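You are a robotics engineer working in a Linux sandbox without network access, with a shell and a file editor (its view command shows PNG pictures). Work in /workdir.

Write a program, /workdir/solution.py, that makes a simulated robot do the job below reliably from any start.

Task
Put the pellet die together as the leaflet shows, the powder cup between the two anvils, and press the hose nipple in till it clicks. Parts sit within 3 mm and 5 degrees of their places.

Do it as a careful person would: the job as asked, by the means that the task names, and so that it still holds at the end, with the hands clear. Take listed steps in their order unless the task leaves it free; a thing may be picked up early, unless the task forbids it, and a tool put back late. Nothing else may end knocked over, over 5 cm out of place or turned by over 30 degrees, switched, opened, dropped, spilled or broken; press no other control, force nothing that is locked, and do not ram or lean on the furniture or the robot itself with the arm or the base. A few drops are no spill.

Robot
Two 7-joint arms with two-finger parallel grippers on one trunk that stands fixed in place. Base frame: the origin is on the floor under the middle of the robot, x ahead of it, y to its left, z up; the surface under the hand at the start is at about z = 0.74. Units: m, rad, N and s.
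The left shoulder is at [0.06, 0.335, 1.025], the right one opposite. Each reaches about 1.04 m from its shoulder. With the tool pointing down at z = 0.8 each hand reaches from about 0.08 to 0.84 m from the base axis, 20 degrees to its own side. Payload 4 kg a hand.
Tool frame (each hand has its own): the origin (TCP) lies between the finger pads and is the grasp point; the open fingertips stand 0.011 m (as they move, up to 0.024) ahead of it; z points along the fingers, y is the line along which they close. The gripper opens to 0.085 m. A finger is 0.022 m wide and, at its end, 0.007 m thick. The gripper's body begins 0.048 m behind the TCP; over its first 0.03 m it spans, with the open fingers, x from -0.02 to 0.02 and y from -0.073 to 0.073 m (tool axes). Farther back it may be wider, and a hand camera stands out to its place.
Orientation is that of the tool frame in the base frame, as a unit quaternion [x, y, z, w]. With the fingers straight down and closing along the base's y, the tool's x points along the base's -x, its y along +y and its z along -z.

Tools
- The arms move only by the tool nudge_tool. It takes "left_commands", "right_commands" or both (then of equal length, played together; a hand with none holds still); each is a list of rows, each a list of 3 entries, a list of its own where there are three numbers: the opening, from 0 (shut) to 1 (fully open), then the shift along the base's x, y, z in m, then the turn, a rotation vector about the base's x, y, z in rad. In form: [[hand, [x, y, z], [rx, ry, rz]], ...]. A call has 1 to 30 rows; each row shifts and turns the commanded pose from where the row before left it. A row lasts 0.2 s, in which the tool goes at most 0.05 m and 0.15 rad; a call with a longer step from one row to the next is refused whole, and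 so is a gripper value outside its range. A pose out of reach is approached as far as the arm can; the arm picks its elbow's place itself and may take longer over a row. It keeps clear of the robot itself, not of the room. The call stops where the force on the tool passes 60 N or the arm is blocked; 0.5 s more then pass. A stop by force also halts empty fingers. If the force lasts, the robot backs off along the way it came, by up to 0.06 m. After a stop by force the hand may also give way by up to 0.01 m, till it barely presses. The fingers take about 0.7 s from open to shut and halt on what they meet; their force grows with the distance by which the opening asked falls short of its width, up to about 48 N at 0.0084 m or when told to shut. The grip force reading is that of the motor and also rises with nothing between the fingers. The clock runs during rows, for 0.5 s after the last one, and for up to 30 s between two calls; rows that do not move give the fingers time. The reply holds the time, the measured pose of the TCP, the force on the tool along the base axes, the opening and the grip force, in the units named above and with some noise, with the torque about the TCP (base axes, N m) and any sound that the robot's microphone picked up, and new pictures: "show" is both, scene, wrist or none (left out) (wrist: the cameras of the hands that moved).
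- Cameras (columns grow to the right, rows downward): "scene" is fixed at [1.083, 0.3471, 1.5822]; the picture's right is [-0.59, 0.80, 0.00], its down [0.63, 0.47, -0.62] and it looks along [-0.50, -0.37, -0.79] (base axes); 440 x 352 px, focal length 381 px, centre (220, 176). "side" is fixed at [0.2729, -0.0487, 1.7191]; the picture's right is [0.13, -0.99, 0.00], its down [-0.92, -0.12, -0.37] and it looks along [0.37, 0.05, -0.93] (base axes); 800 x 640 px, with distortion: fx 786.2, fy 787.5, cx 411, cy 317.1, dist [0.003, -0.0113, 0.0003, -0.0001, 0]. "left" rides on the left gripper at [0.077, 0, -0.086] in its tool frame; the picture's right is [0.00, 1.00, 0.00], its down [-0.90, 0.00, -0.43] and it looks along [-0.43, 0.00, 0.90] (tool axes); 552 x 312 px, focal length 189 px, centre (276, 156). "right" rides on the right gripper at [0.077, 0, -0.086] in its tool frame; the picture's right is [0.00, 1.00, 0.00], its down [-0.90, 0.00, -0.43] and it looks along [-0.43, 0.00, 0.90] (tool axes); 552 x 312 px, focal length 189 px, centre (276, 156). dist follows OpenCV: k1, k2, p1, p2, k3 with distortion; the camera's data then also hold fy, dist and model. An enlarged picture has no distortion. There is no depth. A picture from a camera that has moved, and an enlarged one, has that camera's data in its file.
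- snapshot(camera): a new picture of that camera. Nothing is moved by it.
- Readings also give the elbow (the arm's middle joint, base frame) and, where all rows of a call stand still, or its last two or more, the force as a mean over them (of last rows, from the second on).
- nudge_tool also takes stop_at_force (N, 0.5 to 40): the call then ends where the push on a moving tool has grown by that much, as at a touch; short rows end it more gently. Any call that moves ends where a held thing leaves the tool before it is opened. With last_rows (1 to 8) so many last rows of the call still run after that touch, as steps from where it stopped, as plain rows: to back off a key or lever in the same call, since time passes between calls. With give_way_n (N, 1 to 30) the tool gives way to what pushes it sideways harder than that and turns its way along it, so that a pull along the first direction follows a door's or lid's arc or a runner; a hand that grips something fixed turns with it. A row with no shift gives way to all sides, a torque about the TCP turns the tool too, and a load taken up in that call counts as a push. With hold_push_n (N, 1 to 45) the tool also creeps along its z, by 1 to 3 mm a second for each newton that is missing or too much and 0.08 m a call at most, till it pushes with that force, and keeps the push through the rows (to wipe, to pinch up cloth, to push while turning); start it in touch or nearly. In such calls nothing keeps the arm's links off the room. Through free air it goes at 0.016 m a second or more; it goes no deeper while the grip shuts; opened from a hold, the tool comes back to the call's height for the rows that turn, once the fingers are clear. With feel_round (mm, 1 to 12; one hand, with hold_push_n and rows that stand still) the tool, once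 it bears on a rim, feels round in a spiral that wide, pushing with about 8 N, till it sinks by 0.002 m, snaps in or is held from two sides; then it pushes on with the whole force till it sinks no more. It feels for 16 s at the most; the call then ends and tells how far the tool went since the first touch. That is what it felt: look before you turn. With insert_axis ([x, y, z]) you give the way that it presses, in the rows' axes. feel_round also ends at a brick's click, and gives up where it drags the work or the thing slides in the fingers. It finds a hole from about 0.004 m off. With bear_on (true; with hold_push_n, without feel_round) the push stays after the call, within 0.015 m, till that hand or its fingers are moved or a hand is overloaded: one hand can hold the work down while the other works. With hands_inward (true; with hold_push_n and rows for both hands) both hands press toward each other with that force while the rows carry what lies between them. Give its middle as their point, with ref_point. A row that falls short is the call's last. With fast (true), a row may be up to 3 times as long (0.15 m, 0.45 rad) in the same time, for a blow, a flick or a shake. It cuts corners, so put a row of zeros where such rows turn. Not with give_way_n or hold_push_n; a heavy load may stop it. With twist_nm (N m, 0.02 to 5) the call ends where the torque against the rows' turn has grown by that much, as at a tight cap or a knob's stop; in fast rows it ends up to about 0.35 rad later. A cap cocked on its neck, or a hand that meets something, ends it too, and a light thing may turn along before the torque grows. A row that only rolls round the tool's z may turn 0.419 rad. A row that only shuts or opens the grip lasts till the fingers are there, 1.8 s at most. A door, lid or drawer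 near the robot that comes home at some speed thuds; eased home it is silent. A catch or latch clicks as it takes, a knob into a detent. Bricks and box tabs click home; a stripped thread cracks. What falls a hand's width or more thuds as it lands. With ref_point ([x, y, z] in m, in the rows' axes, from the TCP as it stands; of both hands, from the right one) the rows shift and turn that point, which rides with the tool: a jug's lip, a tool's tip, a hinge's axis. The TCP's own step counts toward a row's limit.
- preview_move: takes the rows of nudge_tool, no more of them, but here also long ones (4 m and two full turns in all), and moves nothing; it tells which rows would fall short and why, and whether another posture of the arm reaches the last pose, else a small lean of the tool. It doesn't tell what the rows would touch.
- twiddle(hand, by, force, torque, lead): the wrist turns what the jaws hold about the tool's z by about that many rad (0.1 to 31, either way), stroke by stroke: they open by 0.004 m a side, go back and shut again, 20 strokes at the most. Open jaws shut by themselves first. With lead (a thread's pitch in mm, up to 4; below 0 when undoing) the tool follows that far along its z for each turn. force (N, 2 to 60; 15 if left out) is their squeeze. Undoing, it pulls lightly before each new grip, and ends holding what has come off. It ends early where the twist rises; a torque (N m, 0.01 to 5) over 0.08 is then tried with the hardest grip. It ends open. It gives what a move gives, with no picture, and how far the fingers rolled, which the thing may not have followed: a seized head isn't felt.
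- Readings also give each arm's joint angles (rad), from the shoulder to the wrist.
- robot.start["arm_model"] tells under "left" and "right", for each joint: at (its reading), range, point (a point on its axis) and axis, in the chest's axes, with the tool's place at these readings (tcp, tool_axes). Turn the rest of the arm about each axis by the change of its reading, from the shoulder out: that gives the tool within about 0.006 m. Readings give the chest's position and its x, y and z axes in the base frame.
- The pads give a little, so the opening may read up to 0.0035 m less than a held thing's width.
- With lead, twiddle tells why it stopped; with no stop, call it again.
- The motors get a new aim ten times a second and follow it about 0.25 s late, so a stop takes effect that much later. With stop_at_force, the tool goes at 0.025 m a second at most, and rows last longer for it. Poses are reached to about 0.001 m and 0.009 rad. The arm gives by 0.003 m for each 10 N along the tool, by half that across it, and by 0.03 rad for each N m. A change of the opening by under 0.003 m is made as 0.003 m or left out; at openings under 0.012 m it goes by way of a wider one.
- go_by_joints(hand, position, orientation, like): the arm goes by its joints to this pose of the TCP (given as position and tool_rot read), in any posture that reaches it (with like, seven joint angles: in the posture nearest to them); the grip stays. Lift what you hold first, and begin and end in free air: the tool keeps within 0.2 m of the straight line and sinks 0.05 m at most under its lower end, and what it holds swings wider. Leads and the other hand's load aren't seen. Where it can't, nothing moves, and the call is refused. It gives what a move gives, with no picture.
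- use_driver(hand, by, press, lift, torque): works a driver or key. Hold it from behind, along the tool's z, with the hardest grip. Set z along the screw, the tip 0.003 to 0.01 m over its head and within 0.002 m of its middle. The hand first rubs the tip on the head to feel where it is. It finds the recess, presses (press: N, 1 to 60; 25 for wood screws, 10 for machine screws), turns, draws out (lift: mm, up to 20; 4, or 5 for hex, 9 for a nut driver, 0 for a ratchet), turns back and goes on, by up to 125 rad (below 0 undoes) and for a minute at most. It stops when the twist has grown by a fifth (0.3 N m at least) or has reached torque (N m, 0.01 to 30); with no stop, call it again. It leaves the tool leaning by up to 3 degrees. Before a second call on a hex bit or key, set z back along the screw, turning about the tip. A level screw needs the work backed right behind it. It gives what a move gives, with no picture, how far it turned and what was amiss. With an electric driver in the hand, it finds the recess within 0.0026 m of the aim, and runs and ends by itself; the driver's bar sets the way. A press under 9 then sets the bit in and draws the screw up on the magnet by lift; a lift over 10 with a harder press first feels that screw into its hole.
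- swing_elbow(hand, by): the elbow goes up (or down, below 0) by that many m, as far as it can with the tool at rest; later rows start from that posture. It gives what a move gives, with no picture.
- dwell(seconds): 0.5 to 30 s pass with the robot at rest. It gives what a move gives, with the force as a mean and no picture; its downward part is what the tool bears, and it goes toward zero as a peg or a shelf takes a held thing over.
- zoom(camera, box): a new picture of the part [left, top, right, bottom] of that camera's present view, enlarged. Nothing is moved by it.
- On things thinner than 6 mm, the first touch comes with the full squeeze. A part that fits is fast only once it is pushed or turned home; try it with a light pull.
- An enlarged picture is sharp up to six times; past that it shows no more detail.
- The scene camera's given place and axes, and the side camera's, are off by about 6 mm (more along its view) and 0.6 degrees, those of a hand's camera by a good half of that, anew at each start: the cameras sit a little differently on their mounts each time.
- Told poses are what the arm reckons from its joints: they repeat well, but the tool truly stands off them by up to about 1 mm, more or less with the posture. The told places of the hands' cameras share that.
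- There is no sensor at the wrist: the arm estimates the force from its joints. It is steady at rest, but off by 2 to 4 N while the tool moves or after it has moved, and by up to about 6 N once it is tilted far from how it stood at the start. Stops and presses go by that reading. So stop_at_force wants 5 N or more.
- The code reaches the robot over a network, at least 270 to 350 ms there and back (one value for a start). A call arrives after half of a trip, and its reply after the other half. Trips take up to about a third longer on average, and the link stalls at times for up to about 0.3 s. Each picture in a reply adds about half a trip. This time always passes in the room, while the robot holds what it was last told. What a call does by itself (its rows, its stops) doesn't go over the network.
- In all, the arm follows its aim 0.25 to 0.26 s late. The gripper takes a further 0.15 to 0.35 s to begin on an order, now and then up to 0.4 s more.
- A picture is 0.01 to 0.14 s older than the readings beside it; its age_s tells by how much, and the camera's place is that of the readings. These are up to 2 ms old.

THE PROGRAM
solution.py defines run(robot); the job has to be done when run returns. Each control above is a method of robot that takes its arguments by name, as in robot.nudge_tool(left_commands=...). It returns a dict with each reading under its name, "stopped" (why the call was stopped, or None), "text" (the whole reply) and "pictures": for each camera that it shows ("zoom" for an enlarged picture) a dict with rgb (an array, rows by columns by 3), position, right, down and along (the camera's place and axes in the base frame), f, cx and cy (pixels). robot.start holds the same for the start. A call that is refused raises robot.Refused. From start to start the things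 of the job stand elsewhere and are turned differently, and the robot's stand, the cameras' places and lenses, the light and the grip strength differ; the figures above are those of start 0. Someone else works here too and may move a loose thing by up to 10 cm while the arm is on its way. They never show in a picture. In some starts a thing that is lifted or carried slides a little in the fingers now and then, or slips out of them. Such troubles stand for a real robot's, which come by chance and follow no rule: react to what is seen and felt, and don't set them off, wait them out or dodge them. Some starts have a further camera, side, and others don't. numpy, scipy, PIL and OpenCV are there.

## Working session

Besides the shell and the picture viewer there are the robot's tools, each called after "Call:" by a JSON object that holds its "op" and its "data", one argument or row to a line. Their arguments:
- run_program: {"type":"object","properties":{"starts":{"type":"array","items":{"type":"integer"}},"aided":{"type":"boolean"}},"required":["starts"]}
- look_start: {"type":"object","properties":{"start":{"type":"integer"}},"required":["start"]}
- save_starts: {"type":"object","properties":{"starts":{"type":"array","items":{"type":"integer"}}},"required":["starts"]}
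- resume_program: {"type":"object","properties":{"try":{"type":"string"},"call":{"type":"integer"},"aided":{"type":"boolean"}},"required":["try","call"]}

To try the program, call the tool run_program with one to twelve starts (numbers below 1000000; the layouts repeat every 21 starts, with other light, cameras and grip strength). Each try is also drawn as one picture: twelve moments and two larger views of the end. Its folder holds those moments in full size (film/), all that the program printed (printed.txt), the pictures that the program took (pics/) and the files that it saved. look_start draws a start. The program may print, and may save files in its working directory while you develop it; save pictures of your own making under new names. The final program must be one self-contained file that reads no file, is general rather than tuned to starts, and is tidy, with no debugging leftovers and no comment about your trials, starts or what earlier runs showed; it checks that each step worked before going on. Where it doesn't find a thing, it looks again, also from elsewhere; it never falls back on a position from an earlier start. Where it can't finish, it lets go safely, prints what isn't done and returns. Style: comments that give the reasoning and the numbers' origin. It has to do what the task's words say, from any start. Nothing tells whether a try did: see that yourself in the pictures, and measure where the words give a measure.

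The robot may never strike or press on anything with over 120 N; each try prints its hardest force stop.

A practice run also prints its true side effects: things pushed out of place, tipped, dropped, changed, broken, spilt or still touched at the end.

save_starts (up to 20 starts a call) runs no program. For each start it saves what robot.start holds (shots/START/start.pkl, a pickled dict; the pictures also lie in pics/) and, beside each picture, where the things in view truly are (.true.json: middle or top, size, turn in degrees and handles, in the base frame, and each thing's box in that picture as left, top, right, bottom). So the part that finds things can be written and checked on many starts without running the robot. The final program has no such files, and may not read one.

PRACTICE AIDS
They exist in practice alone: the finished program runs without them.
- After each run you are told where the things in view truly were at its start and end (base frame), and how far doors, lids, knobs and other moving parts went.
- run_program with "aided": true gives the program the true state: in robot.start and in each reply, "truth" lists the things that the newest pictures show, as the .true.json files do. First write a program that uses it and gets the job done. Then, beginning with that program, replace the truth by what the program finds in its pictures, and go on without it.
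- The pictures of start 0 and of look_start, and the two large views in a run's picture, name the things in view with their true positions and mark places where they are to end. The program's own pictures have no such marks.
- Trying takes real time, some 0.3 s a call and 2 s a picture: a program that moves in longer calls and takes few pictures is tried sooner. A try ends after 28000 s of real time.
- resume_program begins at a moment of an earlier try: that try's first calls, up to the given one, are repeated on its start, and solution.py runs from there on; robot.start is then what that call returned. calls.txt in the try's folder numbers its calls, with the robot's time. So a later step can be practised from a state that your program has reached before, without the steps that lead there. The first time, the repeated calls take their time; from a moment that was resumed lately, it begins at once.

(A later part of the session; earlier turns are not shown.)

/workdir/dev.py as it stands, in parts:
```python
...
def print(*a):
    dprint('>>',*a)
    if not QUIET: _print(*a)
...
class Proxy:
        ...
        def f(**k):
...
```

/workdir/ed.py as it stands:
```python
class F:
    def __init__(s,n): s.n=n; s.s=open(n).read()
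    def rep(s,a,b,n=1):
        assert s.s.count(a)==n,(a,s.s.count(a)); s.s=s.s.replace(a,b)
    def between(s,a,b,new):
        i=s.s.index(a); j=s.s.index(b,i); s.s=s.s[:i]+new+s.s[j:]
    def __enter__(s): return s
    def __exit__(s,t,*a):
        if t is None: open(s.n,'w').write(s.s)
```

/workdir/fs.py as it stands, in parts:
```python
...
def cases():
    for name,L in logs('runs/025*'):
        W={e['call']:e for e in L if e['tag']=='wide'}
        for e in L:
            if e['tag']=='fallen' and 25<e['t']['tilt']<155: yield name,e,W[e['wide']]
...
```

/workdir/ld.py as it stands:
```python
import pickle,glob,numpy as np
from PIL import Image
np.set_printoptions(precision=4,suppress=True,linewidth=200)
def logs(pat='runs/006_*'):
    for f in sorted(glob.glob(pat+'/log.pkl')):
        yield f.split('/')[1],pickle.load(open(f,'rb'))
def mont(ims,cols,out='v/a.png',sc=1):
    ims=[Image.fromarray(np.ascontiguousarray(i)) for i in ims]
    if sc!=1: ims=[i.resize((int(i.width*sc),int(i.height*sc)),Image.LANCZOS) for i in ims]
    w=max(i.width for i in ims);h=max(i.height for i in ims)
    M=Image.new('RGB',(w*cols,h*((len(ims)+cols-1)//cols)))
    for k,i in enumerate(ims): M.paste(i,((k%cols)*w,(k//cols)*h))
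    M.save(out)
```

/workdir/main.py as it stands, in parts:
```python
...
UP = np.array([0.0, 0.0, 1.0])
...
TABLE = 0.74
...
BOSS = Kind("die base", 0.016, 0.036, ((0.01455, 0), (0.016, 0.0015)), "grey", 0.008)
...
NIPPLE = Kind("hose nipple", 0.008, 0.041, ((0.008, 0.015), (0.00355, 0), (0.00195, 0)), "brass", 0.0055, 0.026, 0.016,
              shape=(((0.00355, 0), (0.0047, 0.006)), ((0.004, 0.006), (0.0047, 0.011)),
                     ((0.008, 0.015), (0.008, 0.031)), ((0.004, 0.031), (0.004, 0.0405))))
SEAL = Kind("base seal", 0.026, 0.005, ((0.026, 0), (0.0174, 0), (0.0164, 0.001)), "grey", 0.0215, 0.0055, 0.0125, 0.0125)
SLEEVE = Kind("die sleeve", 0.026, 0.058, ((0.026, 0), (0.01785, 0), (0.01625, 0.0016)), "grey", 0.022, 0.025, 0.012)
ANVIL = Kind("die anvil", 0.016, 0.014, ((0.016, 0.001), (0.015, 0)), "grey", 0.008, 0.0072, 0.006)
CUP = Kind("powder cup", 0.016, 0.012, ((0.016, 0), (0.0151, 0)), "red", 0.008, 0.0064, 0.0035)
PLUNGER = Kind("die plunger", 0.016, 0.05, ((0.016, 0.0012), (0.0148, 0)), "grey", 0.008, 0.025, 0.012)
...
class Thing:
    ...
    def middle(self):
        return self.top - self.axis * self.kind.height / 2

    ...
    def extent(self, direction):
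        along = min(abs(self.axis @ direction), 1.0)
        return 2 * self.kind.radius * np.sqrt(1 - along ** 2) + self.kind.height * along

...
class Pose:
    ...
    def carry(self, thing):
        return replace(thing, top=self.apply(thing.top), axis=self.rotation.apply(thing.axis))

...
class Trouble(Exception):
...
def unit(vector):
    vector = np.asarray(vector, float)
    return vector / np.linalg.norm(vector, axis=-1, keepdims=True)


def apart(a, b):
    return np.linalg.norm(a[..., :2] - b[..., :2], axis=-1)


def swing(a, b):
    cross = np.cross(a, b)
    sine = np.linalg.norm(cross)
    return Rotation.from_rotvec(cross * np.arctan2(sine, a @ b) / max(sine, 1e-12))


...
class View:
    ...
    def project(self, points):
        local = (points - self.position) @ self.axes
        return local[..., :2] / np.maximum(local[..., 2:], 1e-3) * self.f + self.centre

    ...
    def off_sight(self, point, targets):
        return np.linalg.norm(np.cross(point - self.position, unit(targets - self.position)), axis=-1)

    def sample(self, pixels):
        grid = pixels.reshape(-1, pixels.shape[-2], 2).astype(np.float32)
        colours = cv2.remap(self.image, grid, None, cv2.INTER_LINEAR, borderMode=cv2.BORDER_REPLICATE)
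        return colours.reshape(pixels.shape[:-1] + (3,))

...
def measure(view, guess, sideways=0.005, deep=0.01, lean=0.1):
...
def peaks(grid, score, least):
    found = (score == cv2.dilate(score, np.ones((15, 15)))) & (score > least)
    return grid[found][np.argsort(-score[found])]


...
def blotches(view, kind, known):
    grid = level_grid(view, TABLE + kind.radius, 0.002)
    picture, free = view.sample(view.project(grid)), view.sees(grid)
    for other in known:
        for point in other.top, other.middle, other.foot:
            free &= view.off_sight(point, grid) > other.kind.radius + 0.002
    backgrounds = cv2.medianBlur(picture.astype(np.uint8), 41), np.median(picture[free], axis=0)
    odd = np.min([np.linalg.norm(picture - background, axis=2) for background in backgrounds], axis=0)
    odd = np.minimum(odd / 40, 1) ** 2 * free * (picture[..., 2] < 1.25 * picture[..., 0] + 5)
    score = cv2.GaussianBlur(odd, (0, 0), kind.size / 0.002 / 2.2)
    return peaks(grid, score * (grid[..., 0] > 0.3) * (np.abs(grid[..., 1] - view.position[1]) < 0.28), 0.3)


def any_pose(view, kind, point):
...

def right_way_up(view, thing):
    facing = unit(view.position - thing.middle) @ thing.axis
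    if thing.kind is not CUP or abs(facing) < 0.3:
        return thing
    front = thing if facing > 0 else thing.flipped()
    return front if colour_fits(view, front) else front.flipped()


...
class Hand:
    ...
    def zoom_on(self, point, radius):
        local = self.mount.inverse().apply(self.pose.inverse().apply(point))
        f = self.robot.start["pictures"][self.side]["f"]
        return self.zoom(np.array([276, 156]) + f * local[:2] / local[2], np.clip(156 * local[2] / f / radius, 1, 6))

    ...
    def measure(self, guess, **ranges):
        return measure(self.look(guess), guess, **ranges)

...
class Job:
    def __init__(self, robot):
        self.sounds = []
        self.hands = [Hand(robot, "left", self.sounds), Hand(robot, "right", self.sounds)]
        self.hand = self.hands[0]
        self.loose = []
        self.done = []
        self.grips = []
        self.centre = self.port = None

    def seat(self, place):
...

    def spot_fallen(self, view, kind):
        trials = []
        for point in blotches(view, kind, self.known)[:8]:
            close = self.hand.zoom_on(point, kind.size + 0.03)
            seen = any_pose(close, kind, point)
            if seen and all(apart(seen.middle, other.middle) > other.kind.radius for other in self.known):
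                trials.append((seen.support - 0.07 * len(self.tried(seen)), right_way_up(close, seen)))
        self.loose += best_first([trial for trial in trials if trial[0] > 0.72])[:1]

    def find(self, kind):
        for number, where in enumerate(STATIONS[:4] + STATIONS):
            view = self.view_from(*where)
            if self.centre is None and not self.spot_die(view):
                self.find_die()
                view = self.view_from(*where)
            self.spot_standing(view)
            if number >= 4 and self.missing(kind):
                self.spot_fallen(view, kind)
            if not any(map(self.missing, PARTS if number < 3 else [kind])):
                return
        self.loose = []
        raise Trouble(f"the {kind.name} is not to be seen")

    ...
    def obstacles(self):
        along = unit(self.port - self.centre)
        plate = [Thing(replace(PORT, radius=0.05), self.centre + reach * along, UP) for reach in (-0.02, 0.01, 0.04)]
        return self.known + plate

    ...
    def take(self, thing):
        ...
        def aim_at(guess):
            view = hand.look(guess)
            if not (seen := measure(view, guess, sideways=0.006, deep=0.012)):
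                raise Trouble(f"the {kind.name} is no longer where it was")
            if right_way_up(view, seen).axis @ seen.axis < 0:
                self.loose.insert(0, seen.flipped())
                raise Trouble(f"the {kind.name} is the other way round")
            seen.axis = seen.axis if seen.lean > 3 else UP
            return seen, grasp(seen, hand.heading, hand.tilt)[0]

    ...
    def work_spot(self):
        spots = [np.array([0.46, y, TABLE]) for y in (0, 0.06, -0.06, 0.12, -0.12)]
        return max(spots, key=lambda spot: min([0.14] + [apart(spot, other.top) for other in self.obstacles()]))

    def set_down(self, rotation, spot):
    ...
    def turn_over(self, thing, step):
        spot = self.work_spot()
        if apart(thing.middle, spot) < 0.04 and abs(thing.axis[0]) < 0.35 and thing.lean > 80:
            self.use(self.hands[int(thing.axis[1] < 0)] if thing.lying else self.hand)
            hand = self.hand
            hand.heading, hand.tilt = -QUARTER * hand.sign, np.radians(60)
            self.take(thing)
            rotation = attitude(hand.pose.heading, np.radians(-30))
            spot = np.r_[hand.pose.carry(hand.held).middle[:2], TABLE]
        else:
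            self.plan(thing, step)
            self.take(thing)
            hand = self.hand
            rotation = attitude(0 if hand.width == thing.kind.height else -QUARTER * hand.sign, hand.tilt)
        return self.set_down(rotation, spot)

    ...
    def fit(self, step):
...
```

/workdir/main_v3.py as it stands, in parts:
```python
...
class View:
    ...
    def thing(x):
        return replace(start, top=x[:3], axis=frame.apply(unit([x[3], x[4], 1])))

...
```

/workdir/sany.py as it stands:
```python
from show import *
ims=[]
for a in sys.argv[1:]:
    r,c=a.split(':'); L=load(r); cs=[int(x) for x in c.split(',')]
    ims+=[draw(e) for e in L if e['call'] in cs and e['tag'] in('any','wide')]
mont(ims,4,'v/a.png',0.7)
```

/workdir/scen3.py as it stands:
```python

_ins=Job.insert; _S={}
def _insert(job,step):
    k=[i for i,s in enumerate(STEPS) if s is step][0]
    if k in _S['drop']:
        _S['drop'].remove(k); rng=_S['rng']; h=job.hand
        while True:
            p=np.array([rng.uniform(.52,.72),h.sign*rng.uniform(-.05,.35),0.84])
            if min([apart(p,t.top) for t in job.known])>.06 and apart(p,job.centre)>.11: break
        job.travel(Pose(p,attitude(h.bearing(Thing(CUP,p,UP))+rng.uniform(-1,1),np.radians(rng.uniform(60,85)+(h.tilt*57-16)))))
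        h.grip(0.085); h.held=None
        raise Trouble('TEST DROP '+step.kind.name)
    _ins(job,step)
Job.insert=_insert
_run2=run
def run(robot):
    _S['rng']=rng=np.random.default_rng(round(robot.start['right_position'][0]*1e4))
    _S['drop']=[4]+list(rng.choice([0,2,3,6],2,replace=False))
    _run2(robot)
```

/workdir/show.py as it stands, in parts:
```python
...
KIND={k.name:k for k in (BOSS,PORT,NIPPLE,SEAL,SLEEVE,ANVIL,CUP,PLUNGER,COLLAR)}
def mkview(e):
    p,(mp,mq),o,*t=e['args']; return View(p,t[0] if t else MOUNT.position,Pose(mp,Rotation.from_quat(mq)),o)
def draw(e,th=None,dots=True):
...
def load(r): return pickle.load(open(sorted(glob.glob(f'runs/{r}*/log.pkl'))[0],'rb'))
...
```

```bash
cd /workdir && J=1 ./lg 026_start3 | grep -E "^#(10[0-9]|11[0-2]|34[0-9]|35[0-9]|36[0-9]|37[0-9]) " | cut -c1-170
```

```text
#100 MEAS aim_at nipple ok sup 0.77 top [0.4609 0.0392 0.7475] d [ 0.3 -0.6 -0.5] lean 89.7 err [ 0.5 -0.3 -0.6] tt 90
#101 t194.9 r n6 ask28.0  [0.4611 0.0442 0.7845] F [-0.9 0.3 -0.1] o 0.0284 g 0.0  J [-0.4 1.4 -1.0 1.9 -0.7 0.1 2.4]
#102 MEAS aim_at nipple ok sup 0.70 top [0.4612 0.0391 0.7478] d [ 0.3 -0.1  0.3] lean 89.6 err [ 0.8 -0.4 -0.4] tt 90
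#103 t198.8 r n8 ask28.0 {'saf': 8} [0.4607 0.0441 0.7636] F [-1.7 0.1 0.8] o 0.0284 g 0.2  J [-0.4 1.4 -1.0 1.9 -0.7 0.1 2.4]
#104 t200.4 r n1 ask0.0  [0.4606 0.0441 0.7637] F [-1.6 0.2 0.8] o 0.0157 g 51.7  J [-0.4 1.4 -1.0 1.9 -0.7 0.1 2.4]
#105 t201.8 r n3 ask0.0  [0.4601 0.0439 0.7852] F [-0.6 -0.2 -1.2] o 0.0157 g 51.7  J [-0.4 1.4 -1.0 1.9 -0.7 0.1 2.3]
#106 t205.4 r n13 ask0.0  [0.4591 0.0756 0.7988] F [0.7 -0.4 2.0] o 0.0157 g 51.8  J [1.1 1.2 0.5 0.8 -0.1 1.6 0.8]
#107 t207.8 r n8 ask0.0 {'saf': 6} [0.4593 0.0759 0.7762] F [0.1 -0.8 4.1] o 0.0157 g 51.8  J [1.1 1.2 0.5 0.8 -0.1 1.6 0.8]
#108 t209.3 r n1 ask24.0  [0.459 0.075 0.7762] F [1.1 -1.1 3.6] o 0.0244 g 0.1  J [1.1 1.2 0.5 0.8 -0.1 1.6 0.8]
#109 t211.1 r n5 ask24.0  [0.4586 0.075 0.8164] F [1.3 -1.1 2.5] o 0.0244 g 0.0  J [1.1 1.2 0.5 0.8 -0.1 1.6 0.8]
#110 t217.1 r n24 ask24.0  [0.5611 -0.4 0.9796] F [-0.3 -0.1 0.4] o 0.0244 g 0.0  J [0.4 0.4 0.9 1.7 -0.5 0.9 0.6]
#111 t221.3 l n17 ask28.0  [0.4198 0.0875 0.844] F [-2.6 0.4 -0.3] o 0.0284 g 0.1  J [0.0 0.6 -0.7 2.1 0.9 0.5 -0.9]
#112 MEAS aim_at nipple ok sup 0.99 top [0.4579 0.0591 0.7797] d [-2.3 -0.8 -1.3] lean 0.1 err [-1.1  0.2 -1.8] tt 0
#340 t631.1 r n5 ask40.0  [0.4591 0.0561 0.8081] F [-1.8 -0.3 -1.4] o 0.0409 g 0.0  J [1.1 0.8 0.7 1.7 -1.1 0.9 1.8]
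#341 t633.4 r n7 ask44.0  [0.4577 0.0628 0.864] F [-0.3 -0.4 -0.7] o 0.0435 g 0.1  J [0.8 0.7 0.5 1.9 -1.5 1.0 2.3]
#342 MEAS aim_at cup ok sup 0.99 top [0.4595 0.0604 0.7385] d [-0.3 -0.1 -1.6] lean 179.2 err [ 0.4 -0.6 -1.5] tt 180
#343 t636.1 r n6 ask44.0  [0.4598 0.0459 0.7801] F [-0.2 1.1 0.0] o 0.0435 g 0.0  J [0.5 1.1 0.4 2.0 -1.8 1.3 2.9]
#344 MEAS aim_at cup ok sup 0.67 top [0.4596 0.0605 0.739 ] d [0.1 0.  0.5] lean 178.1 err [ 0.6 -0.7 -1. ] tt 180
#345 t639.5 r n7 ask44.0 {'saf': 8} [0.4593 0.0456 0.7612] F [-1.5 -0.5 -0.2] o 0.0435 g 0.1  J [0.5 1.1 0.4 1.9 -1.8 1.3 2.9]
#346 t640.9 r n1 ask28.5  [0.4594 0.0455 0.7613] F [-1.5 -0.5 -0.1] o 0.0316 g 19.3  J [0.5 1.1 0.4 1.9 -1.8 1.3 2.9]
#347 t642.3 r n3 ask28.5  [0.4593 0.0463 0.7835] F [-0.6 -0.9 -1.1] o 0.0316 g 19.3  J [0.5 1.0 0.4 2.0 -1.8 1.3 2.9]
#348 t646.0 r n13 ask28.5  [0.4592 0.0784 0.7934] F [1.2 -1.7 3.1] o 0.0316 g 18.8  J [1.2 1.3 1.0 0.7 -0.5 1.7 0.9]
#349 t648.5 r n8 ask28.5 {'saf': 6} [0.4595 0.0786 0.77] F [0.6 -1.7 3.6] o 0.0316 g 19.3  J [1.2 1.4 1.0 0.7 -0.6 1.7 0.9]
#350 t649.9 r n1 ask40.0  [0.4596 0.0784 0.77] F [0.8 -2.0 3.1] o 0.0409 g 0.1  J [1.2 1.4 1.0 0.7 -0.6 1.7 0.9]
#351 t651.5 r n4 ask40.0  [0.4596 0.0787 0.8104] F [0.5 -1.2 2.1] o 0.0409 g 0.1  J [1.2 1.3 1.0 0.7 -0.5 1.8 0.9]
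#352 t655.2 r n14 ask44.0  [0.4581 0.0645 0.8642] F [-0.4 0.5 -0.7] o 0.0435 g 0.1  J [0.8 0.7 0.6 1.9 -1.5 1.1 2.3]
#353 MEAS aim_at cup ok sup 0.80 top [0.4598 0.0555 0.7561] d [ 0.1 -0.3  0.1] lean 89.6 err [ 0.8 -0.5  0. ] tt 90
#354 t657.7 r n6 ask44.0  [0.4601 0.0468 0.8019] F [-1.0 0.2 -0.7] o 0.0435 g 0.1  J [0.6 1.0 0.4 2.0 -1.8 1.4 2.8]
#355 MEAS aim_at cup ok sup 0.74 top [0.4597 0.0556 0.7554] d [-0.1  0.  -0.7] lean 90.2 err [ 0.7 -0.4 -0.6] tt 90
#356 t662.2 r n13 ask44.0 {'saf': 8} [0.4596 0.047 0.7628] F [-1.8 0.5 -0.6] o 0.0435 g 0.0  J [0.6 1.1 0.4 1.9 -1.9 1.4 2.9]
#357 t663.5 r n1 ask28.5  [0.4597 0.047 0.763] F [-1.8 0.4 -0.6] o 0.0316 g 18.9  J [0.6 1.1 0.4 1.9 -1.9 1.4 2.9]
#358 t665.0 r n3 ask28.5  [0.4597 0.0467 0.7858] F [-0.8 0.1 -0.9] o 0.0316 g 19.3  J [0.6 1.1 0.4 2.0 -1.8 1.4 2.8]
#359 t668.7 r n13 ask28.5  [0.4599 0.0689 0.7897] F [0.0 -1.5 2.9] o 0.0316 g 18.9  J [1.2 1.3 1.0 0.8 -0.6 1.7 1.0]
#360 t671.1 r n8 ask28.5 {'saf': 6} [0.4601 0.0692 0.7669] F [1.2 -1.6 2.4] o 0.0316 g 19.1  J [1.2 1.4 1.0 0.8 -0.6 1.7 1.0]
#361 t672.8 r n1 ask40.0  [0.46 0.0692 0.7668] F [1.0 -1.6 2.7] o 0.0409 g 0.1  J [1.2 1.4 1.0 0.8 -0.6 1.7 1.0]
#362 t674.5 r n4 ask40.0  [0.4598 0.0691 0.8066] F [-0.2 -0.6 2.3] o 0.0409 g 0.0  J [1.2 1.3 1.0 0.8 -0.6 1.7 1.0]
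#363 t680.9 r n23 ask40.0  [0.5612 -0.4003 0.9798] F [-1.2 0.6 -0.7] o 0.0409 g 0.0  J [0.5 0.5 1.0 1.7 -0.6 1.0 0.7]
#364 t685.6 l n16 ask44.0  [0.4218 0.0894 0.8639] F [-2.6 0.0 -0.5] o 0.0444 g 0.2  J [0.2 0.5 -0.6 2.1 0.6 0.4 -0.6]
#365 MEAS aim_at cup ok sup 1.00 top [0.4584 0.0624 0.7522] d [-1.7  0.9  0.1] lean 0.0 err [-1.6  0.4  0.2] tt 0
#366 t688.0 l n5 ask44.0  [0.4572 0.0625 0.7855] F [-1.6 1.2 -0.7] o 0.0444 g 0.2  J [0.4 0.7 -0.3 2.0 0.8 0.3 -0.8]
#367 MEAS aim_at cup ok sup 0.95 top [0.4586 0.0623 0.7522] d [ 0.2 -0.1 -0. ] lean 0.5 err [-1.4  0.4  0.2] tt 0
#368 t690.4 l n5 ask44.0 {'saf': 8} [0.4577 0.063 0.7714] F [-1.5 1.6 0.4] o 0.0444 g 0.0  J [0.4 0.7 -0.3 2.0 0.8 0.2 -0.8]
#369 t692.6 l n1 ask28.5  [0.4573 0.0624 0.7714] F [-1.7 1.7 -0.1] o 0.0316 g 18.5  J [0.4 0.7 -0.3 2.0 0.8 0.2 -0.8]
#370 t694.0 l n3 ask28.5  [0.4577 0.0624 0.7933] F [-1.7 0.8 0.8] o 0.0316 g 19.2  J [0.3 0.7 -0.4 2.0 0.8 0.3 -0.7]
#371 MEAS check_hold cup ok sup 0.97 top [0.4588 0.0617 0.7736] d [ 0.2 -1.   0. ] lean 0.6 err [-1.1 -0.3  0.6] tt 0
#372 t697.6 l n11 ask28.5  [0.6659 0.0563 0.8707] F [-3.3 -1.4 -1.1] o 0.0316 g 19.5  J [0.1 0.9 -0.6 1.3 0.6 0.9 -0.4]
#373 MEAS check_hold cup ok sup 0.95 top [0.667  0.0558 0.8515] d [ 0.  0. -0.] lean 0.9 err [-0.9 -0.2  0.5] tt 0
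#374 MEAS insert sleeve ok sup 1.00 top [0.7113 0.0343 0.8247] d [-1.7  0.  -0.7] lean 0.0 err [-1.7 -0.7 -0.3] tt 180
#375 t700.3 l n3 ask28.5  [0.7098 0.0343 0.8589] F [-2.4 0.0 -1.2] o 0.0316 g 19.1  J [0.2 1.0 -0.6 1.0 0.6 1.0 -0.3]
#376 MEAS check_hold cup ok sup 0.87 top [0.7103 0.0342 0.8402] d [-0.  0.  0.] lean 0.8 err [-0.7  0.3  0.2] tt 1
#377 t701.9 l n1 ask28.5  [0.7096 0.0349 0.861] F [-2.4 -1.1 -0.8] o 0.0316 g 19.4  J [0.2 1.0 -0.6 1.0 0.6 1.0 -0.3]
#378 t704.2 l n6 ask28.5 {'saf': 7} [0.7099 0.035 0.8502] F [-0.1 -0.2 0.1] o 0.0316 g 19.6 stopped in row 6 (left hand): FORCE J [0.2 1.0 -0.6 1.0 0.6 1.0 -0.3]
#379 t705.5 l n1 ask40.0  [0.7096 0.0351 0.8493] F [-0.6 0.1 -0.5] o 0.0409 g 0.1  J [0.2 1.0 -0.6 1.0 0.6 1.0 -0.3]
```

```bash
cd /workdir && python - <<'E'
from ed import F
with F('main.py') as f:
    f.rep('''def right_way_up(view, thing):''','''def mottle(view, thing):
    sight = unit(view.position - thing.middle)
    across = unit(np.cross(thing.axis, sight))
    (radius, first), (_, last) = max(thing.kind.flanks)
    angles, depths = np.meshgrid(np.linspace(-0.7, 0.7, 15), np.linspace(first + 0.002, last - 0.002, 15))
    out = np.sin(angles)[..., None] * across + np.cos(angles)[..., None] * np.cross(across, thing.axis)
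    return view.sample(view.project(thing.top - depths[..., None] * thing.axis + radius * out)).std(0).mean()


def right_way_up(view, thing):''')
E
cat > fs5.py <<'E'
from fs import *
TR=pickle.load(open('fs3.pkl','rb'))
R={}
for i,(name,e,w) in enumerate(cases()):
    v=mkview(e); K=KIND[e['kind']]
    if TR[i][2]>.6: R.setdefault(K.name,[]).append(round(mottle(v,Thing(K,*TR[i][:2]))))
for k,l in R.items(): print(k,l)
for name,L in logs('runs/026*'):
    for e in L:
        if e['tag']=='any' and 'res' in e and e['res'][2]>.7:
            t=Thing(KIND[e['kind']],*e['res']); 
            print(e['call'],e['kind'].split()[-1],f'{t.support:.2f}',t.middle.round(2),f'{t.lean:.0f} m{mottle(mkview(e),t):.0f}',end=' | ')
E
python fs5.py
```

```text
die sleeve [6, 8, 6, 1, 1, 3, 3, 3, 4, 4, 2, 3]
hose nipple [2, 1, 1, 2, 2, 4, 3, 3, 3, 3, 3, 2, 2, 4, 2, 2, 3, 2, 2, 3, 2, 1, 2]
die plunger [5, 9, 10, 6, 5, 6, 6, 4, 5, 4, 4, 5, 5, 6, 5, 3, 3, 3, 4]
die anvil [1, 1, 1]
powder cup [4, 2, 1, 1]
140 sleeve 0.99 [0.37 0.41 0.77] 90 m36 | 189 cup 0.86 [0.65 0.17 0.76] 90 m52 | 190 cup 0.76 [0.77 0.32 0.75] 24 m3 | 218 cup 0.87 [0.65 0.17 0.76] 90 m47 | 219 cup 0.91 [0.64 0.21 0.76] 91 m51 | 245 cup 0.74 [0.95 0.13 0.76] 51 m9 | 246 cup 0.73 [0.76 0.32 0.78] 0 m1 | 248 cup 0.90 [0.64 0.21 0.76] 91 m49 | 249 cup 0.86 [0.65 0.17 0.76] 91 m49 | 275 cup 0.71 [0.95 0.13 0.76] 51 m9 | 276 cup 0.74 [0.76 0.31 0.78] 0 m1 | 278 cup 0.93 [0.64 0.21 0.76] 91 m49 | 279 cup 0.87 [0.65 0.17 0.76] 91 m49 | 303 cup 0.76 [0.94 0.18 0.76] 77 m14 | 309 cup 0.91 [0.64 0.21 0.76] 90 m54 | 332 cup 0.73 [0.94 0.18 0.76] 79 m15 | 338 cup 0.92 [0.64 0.21 0.76] 91 m48 | 358 cup 0.71 [0.94 0.18 0.76] 78 m15 | 364 cup 0.92 [0.64 0.21 0.76] 90 m49 | 375 cup 0.93 [ 0.64 -0.29  0.76] 91 m29 | 401 cup 0.75 [0.95 0.18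 0.76] 79 m13 | 403 cup 0.72 [0.76 0.31 0.78] 0 m1 | 404 cup 0.88 [0.65 0.17 0.76] 91 m47 | 406 cup 0.92 [0.64 0.21 0.76] 91 m51 | 432 cup 0.72 [0.76 0.32 0.78] 1 m1 | 433 cup 0.91 [0.64 0.21 0.76] 91 m50 | 434 cup 0.87 [0.65 0.17 0.76] 90 m49 | 452 cup 0.94 [0.65 0.17 0.75] 79 m50 | 64 nipple 0.70 [ 0.93 -0.1   0.78] 15 m24 | 68 nipple 0.92 [ 0.66 -0.29  0.75] 90 m2 | 82 nipple 0.92 [ 0.53 -0.07  0.75] 91 m1 | 214 sleeve 0.87 [0.6  0.26 0.77] 89 m4 | 329 cup 0.79 [ 0.69 -0.17  0.75] 2 m3 | 
```

```bash
cd /workdir && python - <<'E'
from ed import F
with F('main.py') as f:
    f.rep("return view.sample(view.project(thing.top - depths[..., None] * thing.axis + radius * out)).std(0).mean()",
    "return np.median(view.sample(view.project(thing.top - depths[..., None] * thing.axis + radius * out)).std(0))")
E
python fs5.py | tr '|' '\n' | awk 'NR<=5 || /sleeve|0\.64|0\.65/' | tr '\n' '|'; python sany.py 026_start0:140 026_start1:375
```

```text
die sleeve [4, 8, 5, 1, 1, 3, 2, 2, 2, 3, 2, 3]|hose nipple [1, 1, 1, 2, 2, 3, 2, 2, 2, 2, 3, 2, 2, 3, 2, 2, 2, 1, 2, 2, 1, 1, 1]|die plunger [3, 6, 6, 4, 4, 5, 4, 3, 4, 3, 3, 3, 4, 4, 3, 4, 3, 3, 3]|die anvil [1, 1, 1]|powder cup [4, 2, 1, 1]|140 sleeve 0.99 [0.37 0.41 0.77] 90 m32 | 189 cup 0.86 [0.65 0.17 0.76] 90 m55 | 218 cup 0.87 [0.65 0.17 0.76] 90 m49 | 219 cup 0.91 [0.64 0.21 0.76] 91 m52 | 248 cup 0.90 [0.64 0.21 0.76] 91 m50 | 249 cup 0.86 [0.65 0.17 0.76] 91 m51 | 278 cup 0.93 [0.64 0.21 0.76] 91 m50 | 279 cup 0.87 [0.65 0.17 0.76] 91 m51 | 309 cup 0.91 [0.64 0.21 0.76] 90 m55 | 338 cup 0.92 [0.64 0.21 0.76] 91 m48 | 364 cup 0.92 [0.64 0.21 0.76] 90 m51 | 375 cup 0.93 [ 0.64 -0.29  0.76] 91 m29 | 404 cup 0.88 [0.65 0.17 0.76] 91 m49 | 406 cup 0.92 [0.64 0.21 0.76] 91 m52 | 433 cup 0.91 [0.64 0.21 0.76] 91 m52 | 434 cup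 0.87 [0.65 0.17 0.76] 90 m52 | 452 cup 0.94 [0.65 0.17 0.75] 79 m53 | 214 sleeve 0.87 [0.6  0.26 0.77] 89 m4 |
```

View /workdir/v/a.png

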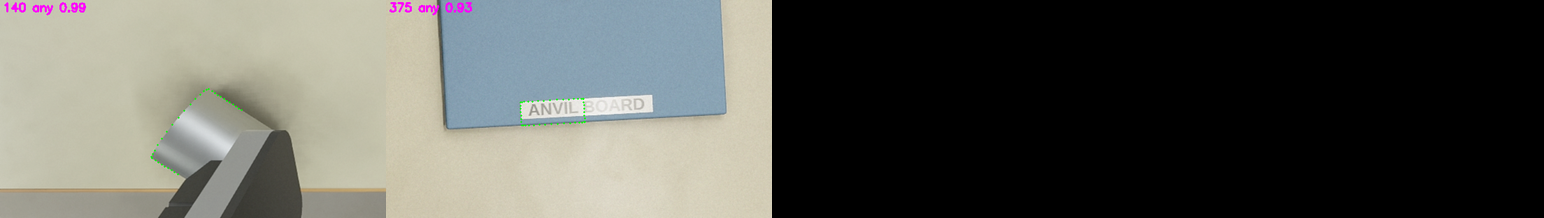

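```bash
cd /workdir && grep -E "#(36[0-9]|37[0-9]|38[0-9]) (ANY|t)" runs/026_start1/log.txt | cut -c1-130; python - <<'E'
from show import *
L=load('026_start1')
W=[e for e in L if e['tag']=='wide' and 365<e['call']<376]
mont([draw(e) for e in W],2,'v/a.png',1.3)
E
```

```text
  #360 ANY powder cup at [ 0.9421 -0.0029  0.756 ] None [([0.749, -0.288, 0.762], 90)]
  #361 ANY powder cup at [0.9461 0.1151 0.756 ] sup 0.68 mid [0.9463 0.1272 0.7607] lean 51 [([0.749, -0.288, 0.762], 90)]
  #362 ANY powder cup at [0.7401 0.2951 0.756 ] sup 0.67 mid [0.7632 0.3147 0.7712] lean 6 [([0.749, -0.288, 0.762], 90)]
  #363 ANY powder cup at [0.9201 0.1391 0.756 ] sup 0.60 mid [0.9242 0.1606 0.7784] lean 126 [([0.749, -0.288, 0.762], 90)]
  #364 ANY powder cup at [0.6421 0.2071 0.756 ] sup 0.92 mid [0.6437 0.2081 0.7621] lean 90 [([0.749, -0.288, 0.762], 90)]
  #365 t628.2 nudge l n9 ask85.0  [0.5595, 0.4008, 0.9798] F [-0.4, -0.7, -0.4] o 0.0852 g 0.0  J [-0.0, 0.3, 0.2, 1.7, -0.2, 0.8,
  #366 t630.8 nudge r n9 ask85.0  [0.5957, -0.2001, 1.0589] F [-1.6, -1.8, 0.9] o 0.0852 g 0.1  J [0.8, 0.3, 0.6, 1.6, -0.1, 0.9, 
  #368 ANY powder cup at [ 0.9377 -0.1838  0.756 ] sup 0.57 mid [ 0.9215 -0.1863  0.7615] lean 55 [([0.749, -0.288, 0.762], 90)]
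  #369 ANY powder cup at [ 0.6837 -0.0278  0.756 ] None [([0.749, -0.288, 0.762], 90)]
  #370 ANY powder cup at [ 0.9397 -0.1198  0.756 ] sup 0.66 mid [ 0.9667 -0.1463  0.7484] lean 35 [([0.749, -0.288, 0.762], 90)]
  #371 ANY powder cup at [ 0.6637 -0.1258  0.756 ] sup 0.60 mid [ 0.6675 -0.1391  0.7762] lean 99 [([0.749, -0.288, 0.762], 90)]
  #372 ANY powder cup at [ 0.9437 -0.0118  0.756 ] sup 0.60 mid [ 0.9335 -0.0022  0.7638] lean 63 [([0.749, -0.288, 0.762], 90)]
  #373 ANY powder cup at [ 0.7317 -0.1398  0.756 ] None [([0.749, -0.288, 0.762], 90)]
  #374 ANY powder cup at [ 0.8057 -0.1158  0.756 ] None [([0.749, -0.288, 0.762], 90)]
  #375 ANY powder cup at [ 0.6417 -0.3018  0.756 ] sup 0.93 mid [ 0.6394 -0.2872  0.759 ] lean 91 [([0.749, -0.288, 0.762], 90)]
  #376 t648.6 nudge r n11 ask44.0  [0.5898, -0.291, 0.8629] F [-1.5, -0.5, -0.7] o 0.0444 g 0.1  J [0.4, 0.6, 0.4, 1.8, -0.5, 0.6,
  #378 t651.1 nudge r n6 ask44.0  [0.6361, -0.2886, 0.7969] F [-0.9, -0.7, 0.2] o 0.0444 g 0.1  J [0.3, 0.8, 0.4, 1.7, -0.5, 0.5, 
  #380 t655.6 nudge r n18 ask44.0 {'stop_at_force': 8} [0.634, -0.2915, 0.7682] F [-2.2, -0.7, 0.9] o 0.0444 g 0.4 stopped in row 
  #381 t658.9 nudge r n12 ask50.0  [0.662, -0.0836, 0.8698] F [0.0, -1.6, -0.1] o 0.0504 g 0.1  J [0.7, 0.8, 0.5, 1.3, -0.4, 0.8, 
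  #384 t663.5 nudge r n13 ask50.0  [0.56, -0.4002, 0.981] F [-0.8, -0.5, -0.6] o 0.0504 g 0.0  J [0.3, 0.4, 0.6, 1.7, -0.4, 0.9, 0
  #385 t665.6 nudge l n7 ask85.0  [0.5952, 0.2499, 1.0604] F [0.3, -0.9, -1.3] o 0.0852 g 0.1  J [0.3, 0.3, 0.2, 1.6, 0.0, 0.9, -0
  #387 t668.8 nudge l n9 ask85.0  [0.56, 0.4002, 0.9807] F [1.0, -1.2, -0.3] o 0.0852 g 0.0  J [-0.0, 0.3, 0.2, 1.7, -0.2, 0.8, 0.
  #388 t671.4 nudge r n9 ask85.0  [0.5962, -0.1998, 1.0602] F [-1.7, -1.5, -0.6] o 0.0852 g 0.1  J [0.8, 0.3, 0.6, 1.6, -0.1, 0.9,
```

View /workdir/v/a.png

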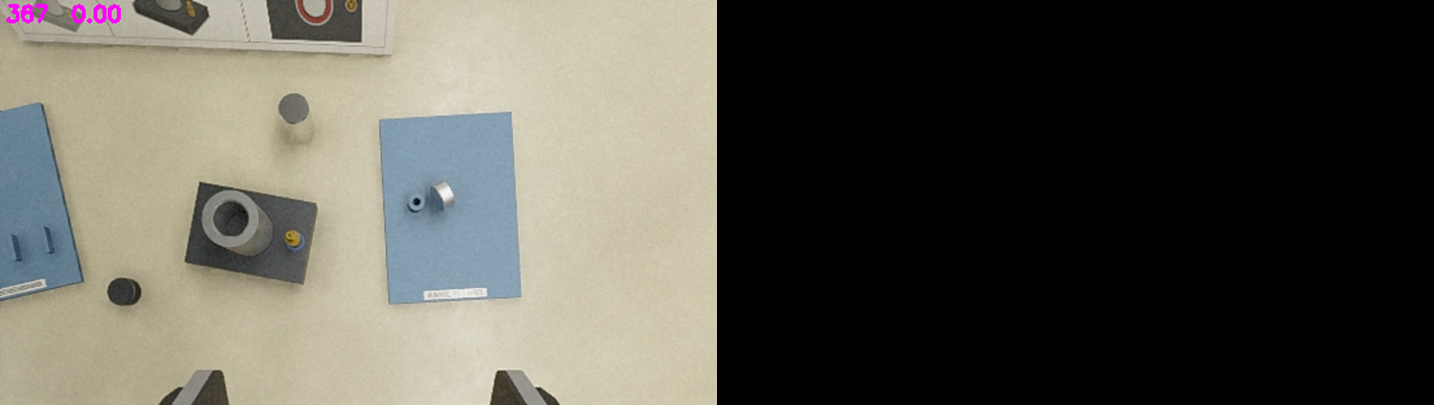

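```bash
cd /workdir && python - <<'E'
from ed import F
with F('main.py') as f:
    f.rep('''    return peaks(grid, score * (grid[..., 0] > 0.3) * (np.abs(grid[..., 1] - view.position[1]) < 0.28), 0.3)''',
'''    return [point for point in peaks(grid, score, 0.15) if in_reach(point) and abs(point[1] - view.position[1]) < 0.28]''')
    f.rep('''def swing(a, b):''','''def in_reach(point):
    return 0.3 < point[0] < 0.9


def swing(a, b):''')
    f.between('    def spot_fallen(','    def find(self, kind):','''    def spot_fallen(self, view, kind):
        fits = []
        for point in blotches(view, kind, self.known)[:12]:
            close = self.hand.zoom_on(point, kind.size + 0.03)
            seen = any_pose(close, kind, point)
            if not seen or seen.support < 0.72 or not in_reach(seen.middle):
                continue
            if any(apart(seen.middle, other.middle) < other.kind.radius for other in self.known + self.not_there):
                continue
            if not (kind in (ANVIL, CUP) and seen.lying and mottle(close, seen) > 15):
                fits.append(right_way_up(close, seen))
        self.loose += sorted(fits, key=lambda fit: fit.support)[-1:]

''')
    f.rep('''        self.loose = []
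        raise Trouble(f"the {kind.name} is not to be seen")''','''        self.loose, self.not_there = [], []
        raise Trouble(f"the {kind.name} is not to be seen")''')
    f.rep('''        self.grips = []
''','''        self.grips = []
        self.not_there = []
''')
    f.rep('''            if not (seen := measure(view, guess, sideways=0.006, deep=0.012)):
                raise''','''            seen = measure(view, guess, sideways=0.006, deep=0.012)
            if not seen or seen.middle[2] - seen.extent(UP) / 2 < TABLE - 0.005:
                self.not_there += [guess] if guess.fallen else []
                raise''')
    f.rep('''        spots = [np.array([0.46, y, TABLE]) for y in (0, 0.06, -0.06, 0.12, -0.12)]
        return max(spots, key=lambda spot: min([0.14] + [apart(spot, other.top) for other in self.obstacles()]))
''','''        spots = [np.array([x, y, TABLE]) for x in (0.46, 0.42) for y in (0, 0.04, -0.04)]
        return max(spots, key=lambda spot: min([0.1] + [apart(spot + [0, y, 0], other.top) - other.kind.radius
                                                        for y in (-0.1, 0, 0.1) for other in self.obstacles()]))
''')
    f.rep('''            spot = np.r_[hand.pose.carry(hand.held).middle[:2], TABLE]
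''','')
E
python - <<'E'
from fs import *
L=load('026_start1')
e=[e for e in L if e['tag']=='wide' and e['call']==367][0]
v=mkview(e)
known=[Thing(BOSS,np.array([.71,-.08,.776]),UP),Thing(SLEEVE,np.array([.71,-.08,.825]),UP),Thing(SEAL,np.array([.71,-.08,.767]),UP),Thing(NIPPLE,np.array([.701,-.129,.793]),UP),Thing(ANVIL,np.array([.647,.066,.754]),UP),Thing(PLUNGER,np.array([.831,-.132,.79]),UP)]
print(np.round(blotches(v,CUP,known),3))
R={}
for i,(name,e,w) in enumerate(cases()):
    v=mkview(w); K=KIND[e['kind']]; c=np.array(e['t']['centre'])
    P=np.array(blotches(v,K,[]))
    d=v.off_sight(c,P); R.setdefault(K.name,[]).append(f'{d.min()*1e3:.0f}#{d.argmin()}/{len(P)}')
for k,l in R.items(): print(k,*l)
E
```

```text
[[ 0.682 -0.03   0.756]
 [ 0.664 -0.126  0.756]
 [ 0.732 -0.14   0.756]
 [ 0.804 -0.118  0.756]
 [ 0.642 -0.302  0.756]
 [ 0.752 -0.296  0.756]
 [ 0.758 -0.028  0.756]
 [ 0.624  0.056  0.756]
 [ 0.848 -0.292  0.756]
 [ 0.634 -0.238  0.756]
 [ 0.814 -0.222  0.756]
 [ 0.64  -0.368  0.756]
 [ 0.842 -0.35   0.756]]
die sleeve 9#0/9 26#6/13 24#0/4 13#1/10 8#0/14 3#1/10 4#0/13 4#0/5 4#1/6 23#1/8 7#0/10 16#2/11 3#2/13 11#2/15 3#1/6
hose nipple 3#9/23 3#6/12 2#11/24 45#0/13 7#1/12 4#6/16 5#5/20 4#7/18 4#2/8 2#7/12 3#1/9 4#6/13 2#7/23 2#8/12 3#3/9 4#7/12 5#0/7 6#7/14 3#4/8 73#8/18 6#0/6 5#5/16 8#7/21 22#3/14 5#7/24
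die plunger 2#0/8 10#6/18 3#0/5 7#2/10 5#0/11 44#0/5 11#3/14 7#3/16 7#1/5 13#1/10 6#0/13 6#1/12 8#0/9 9#0/13 2#0/9 12#0/14 2#7/13 3#1/5 8#2/8
die anvil 6#1/15 3#1/22 5#5/16 9#6/15 7#2/24
powder cup 4#5/14 6#0/12 6#9/18 9#3/11
sealing collar 2#0/10 3#0/17
```

```bash
cd /workdir && cat main.py dev.py scen3.py > solution.py
```

```text
(no output)
```

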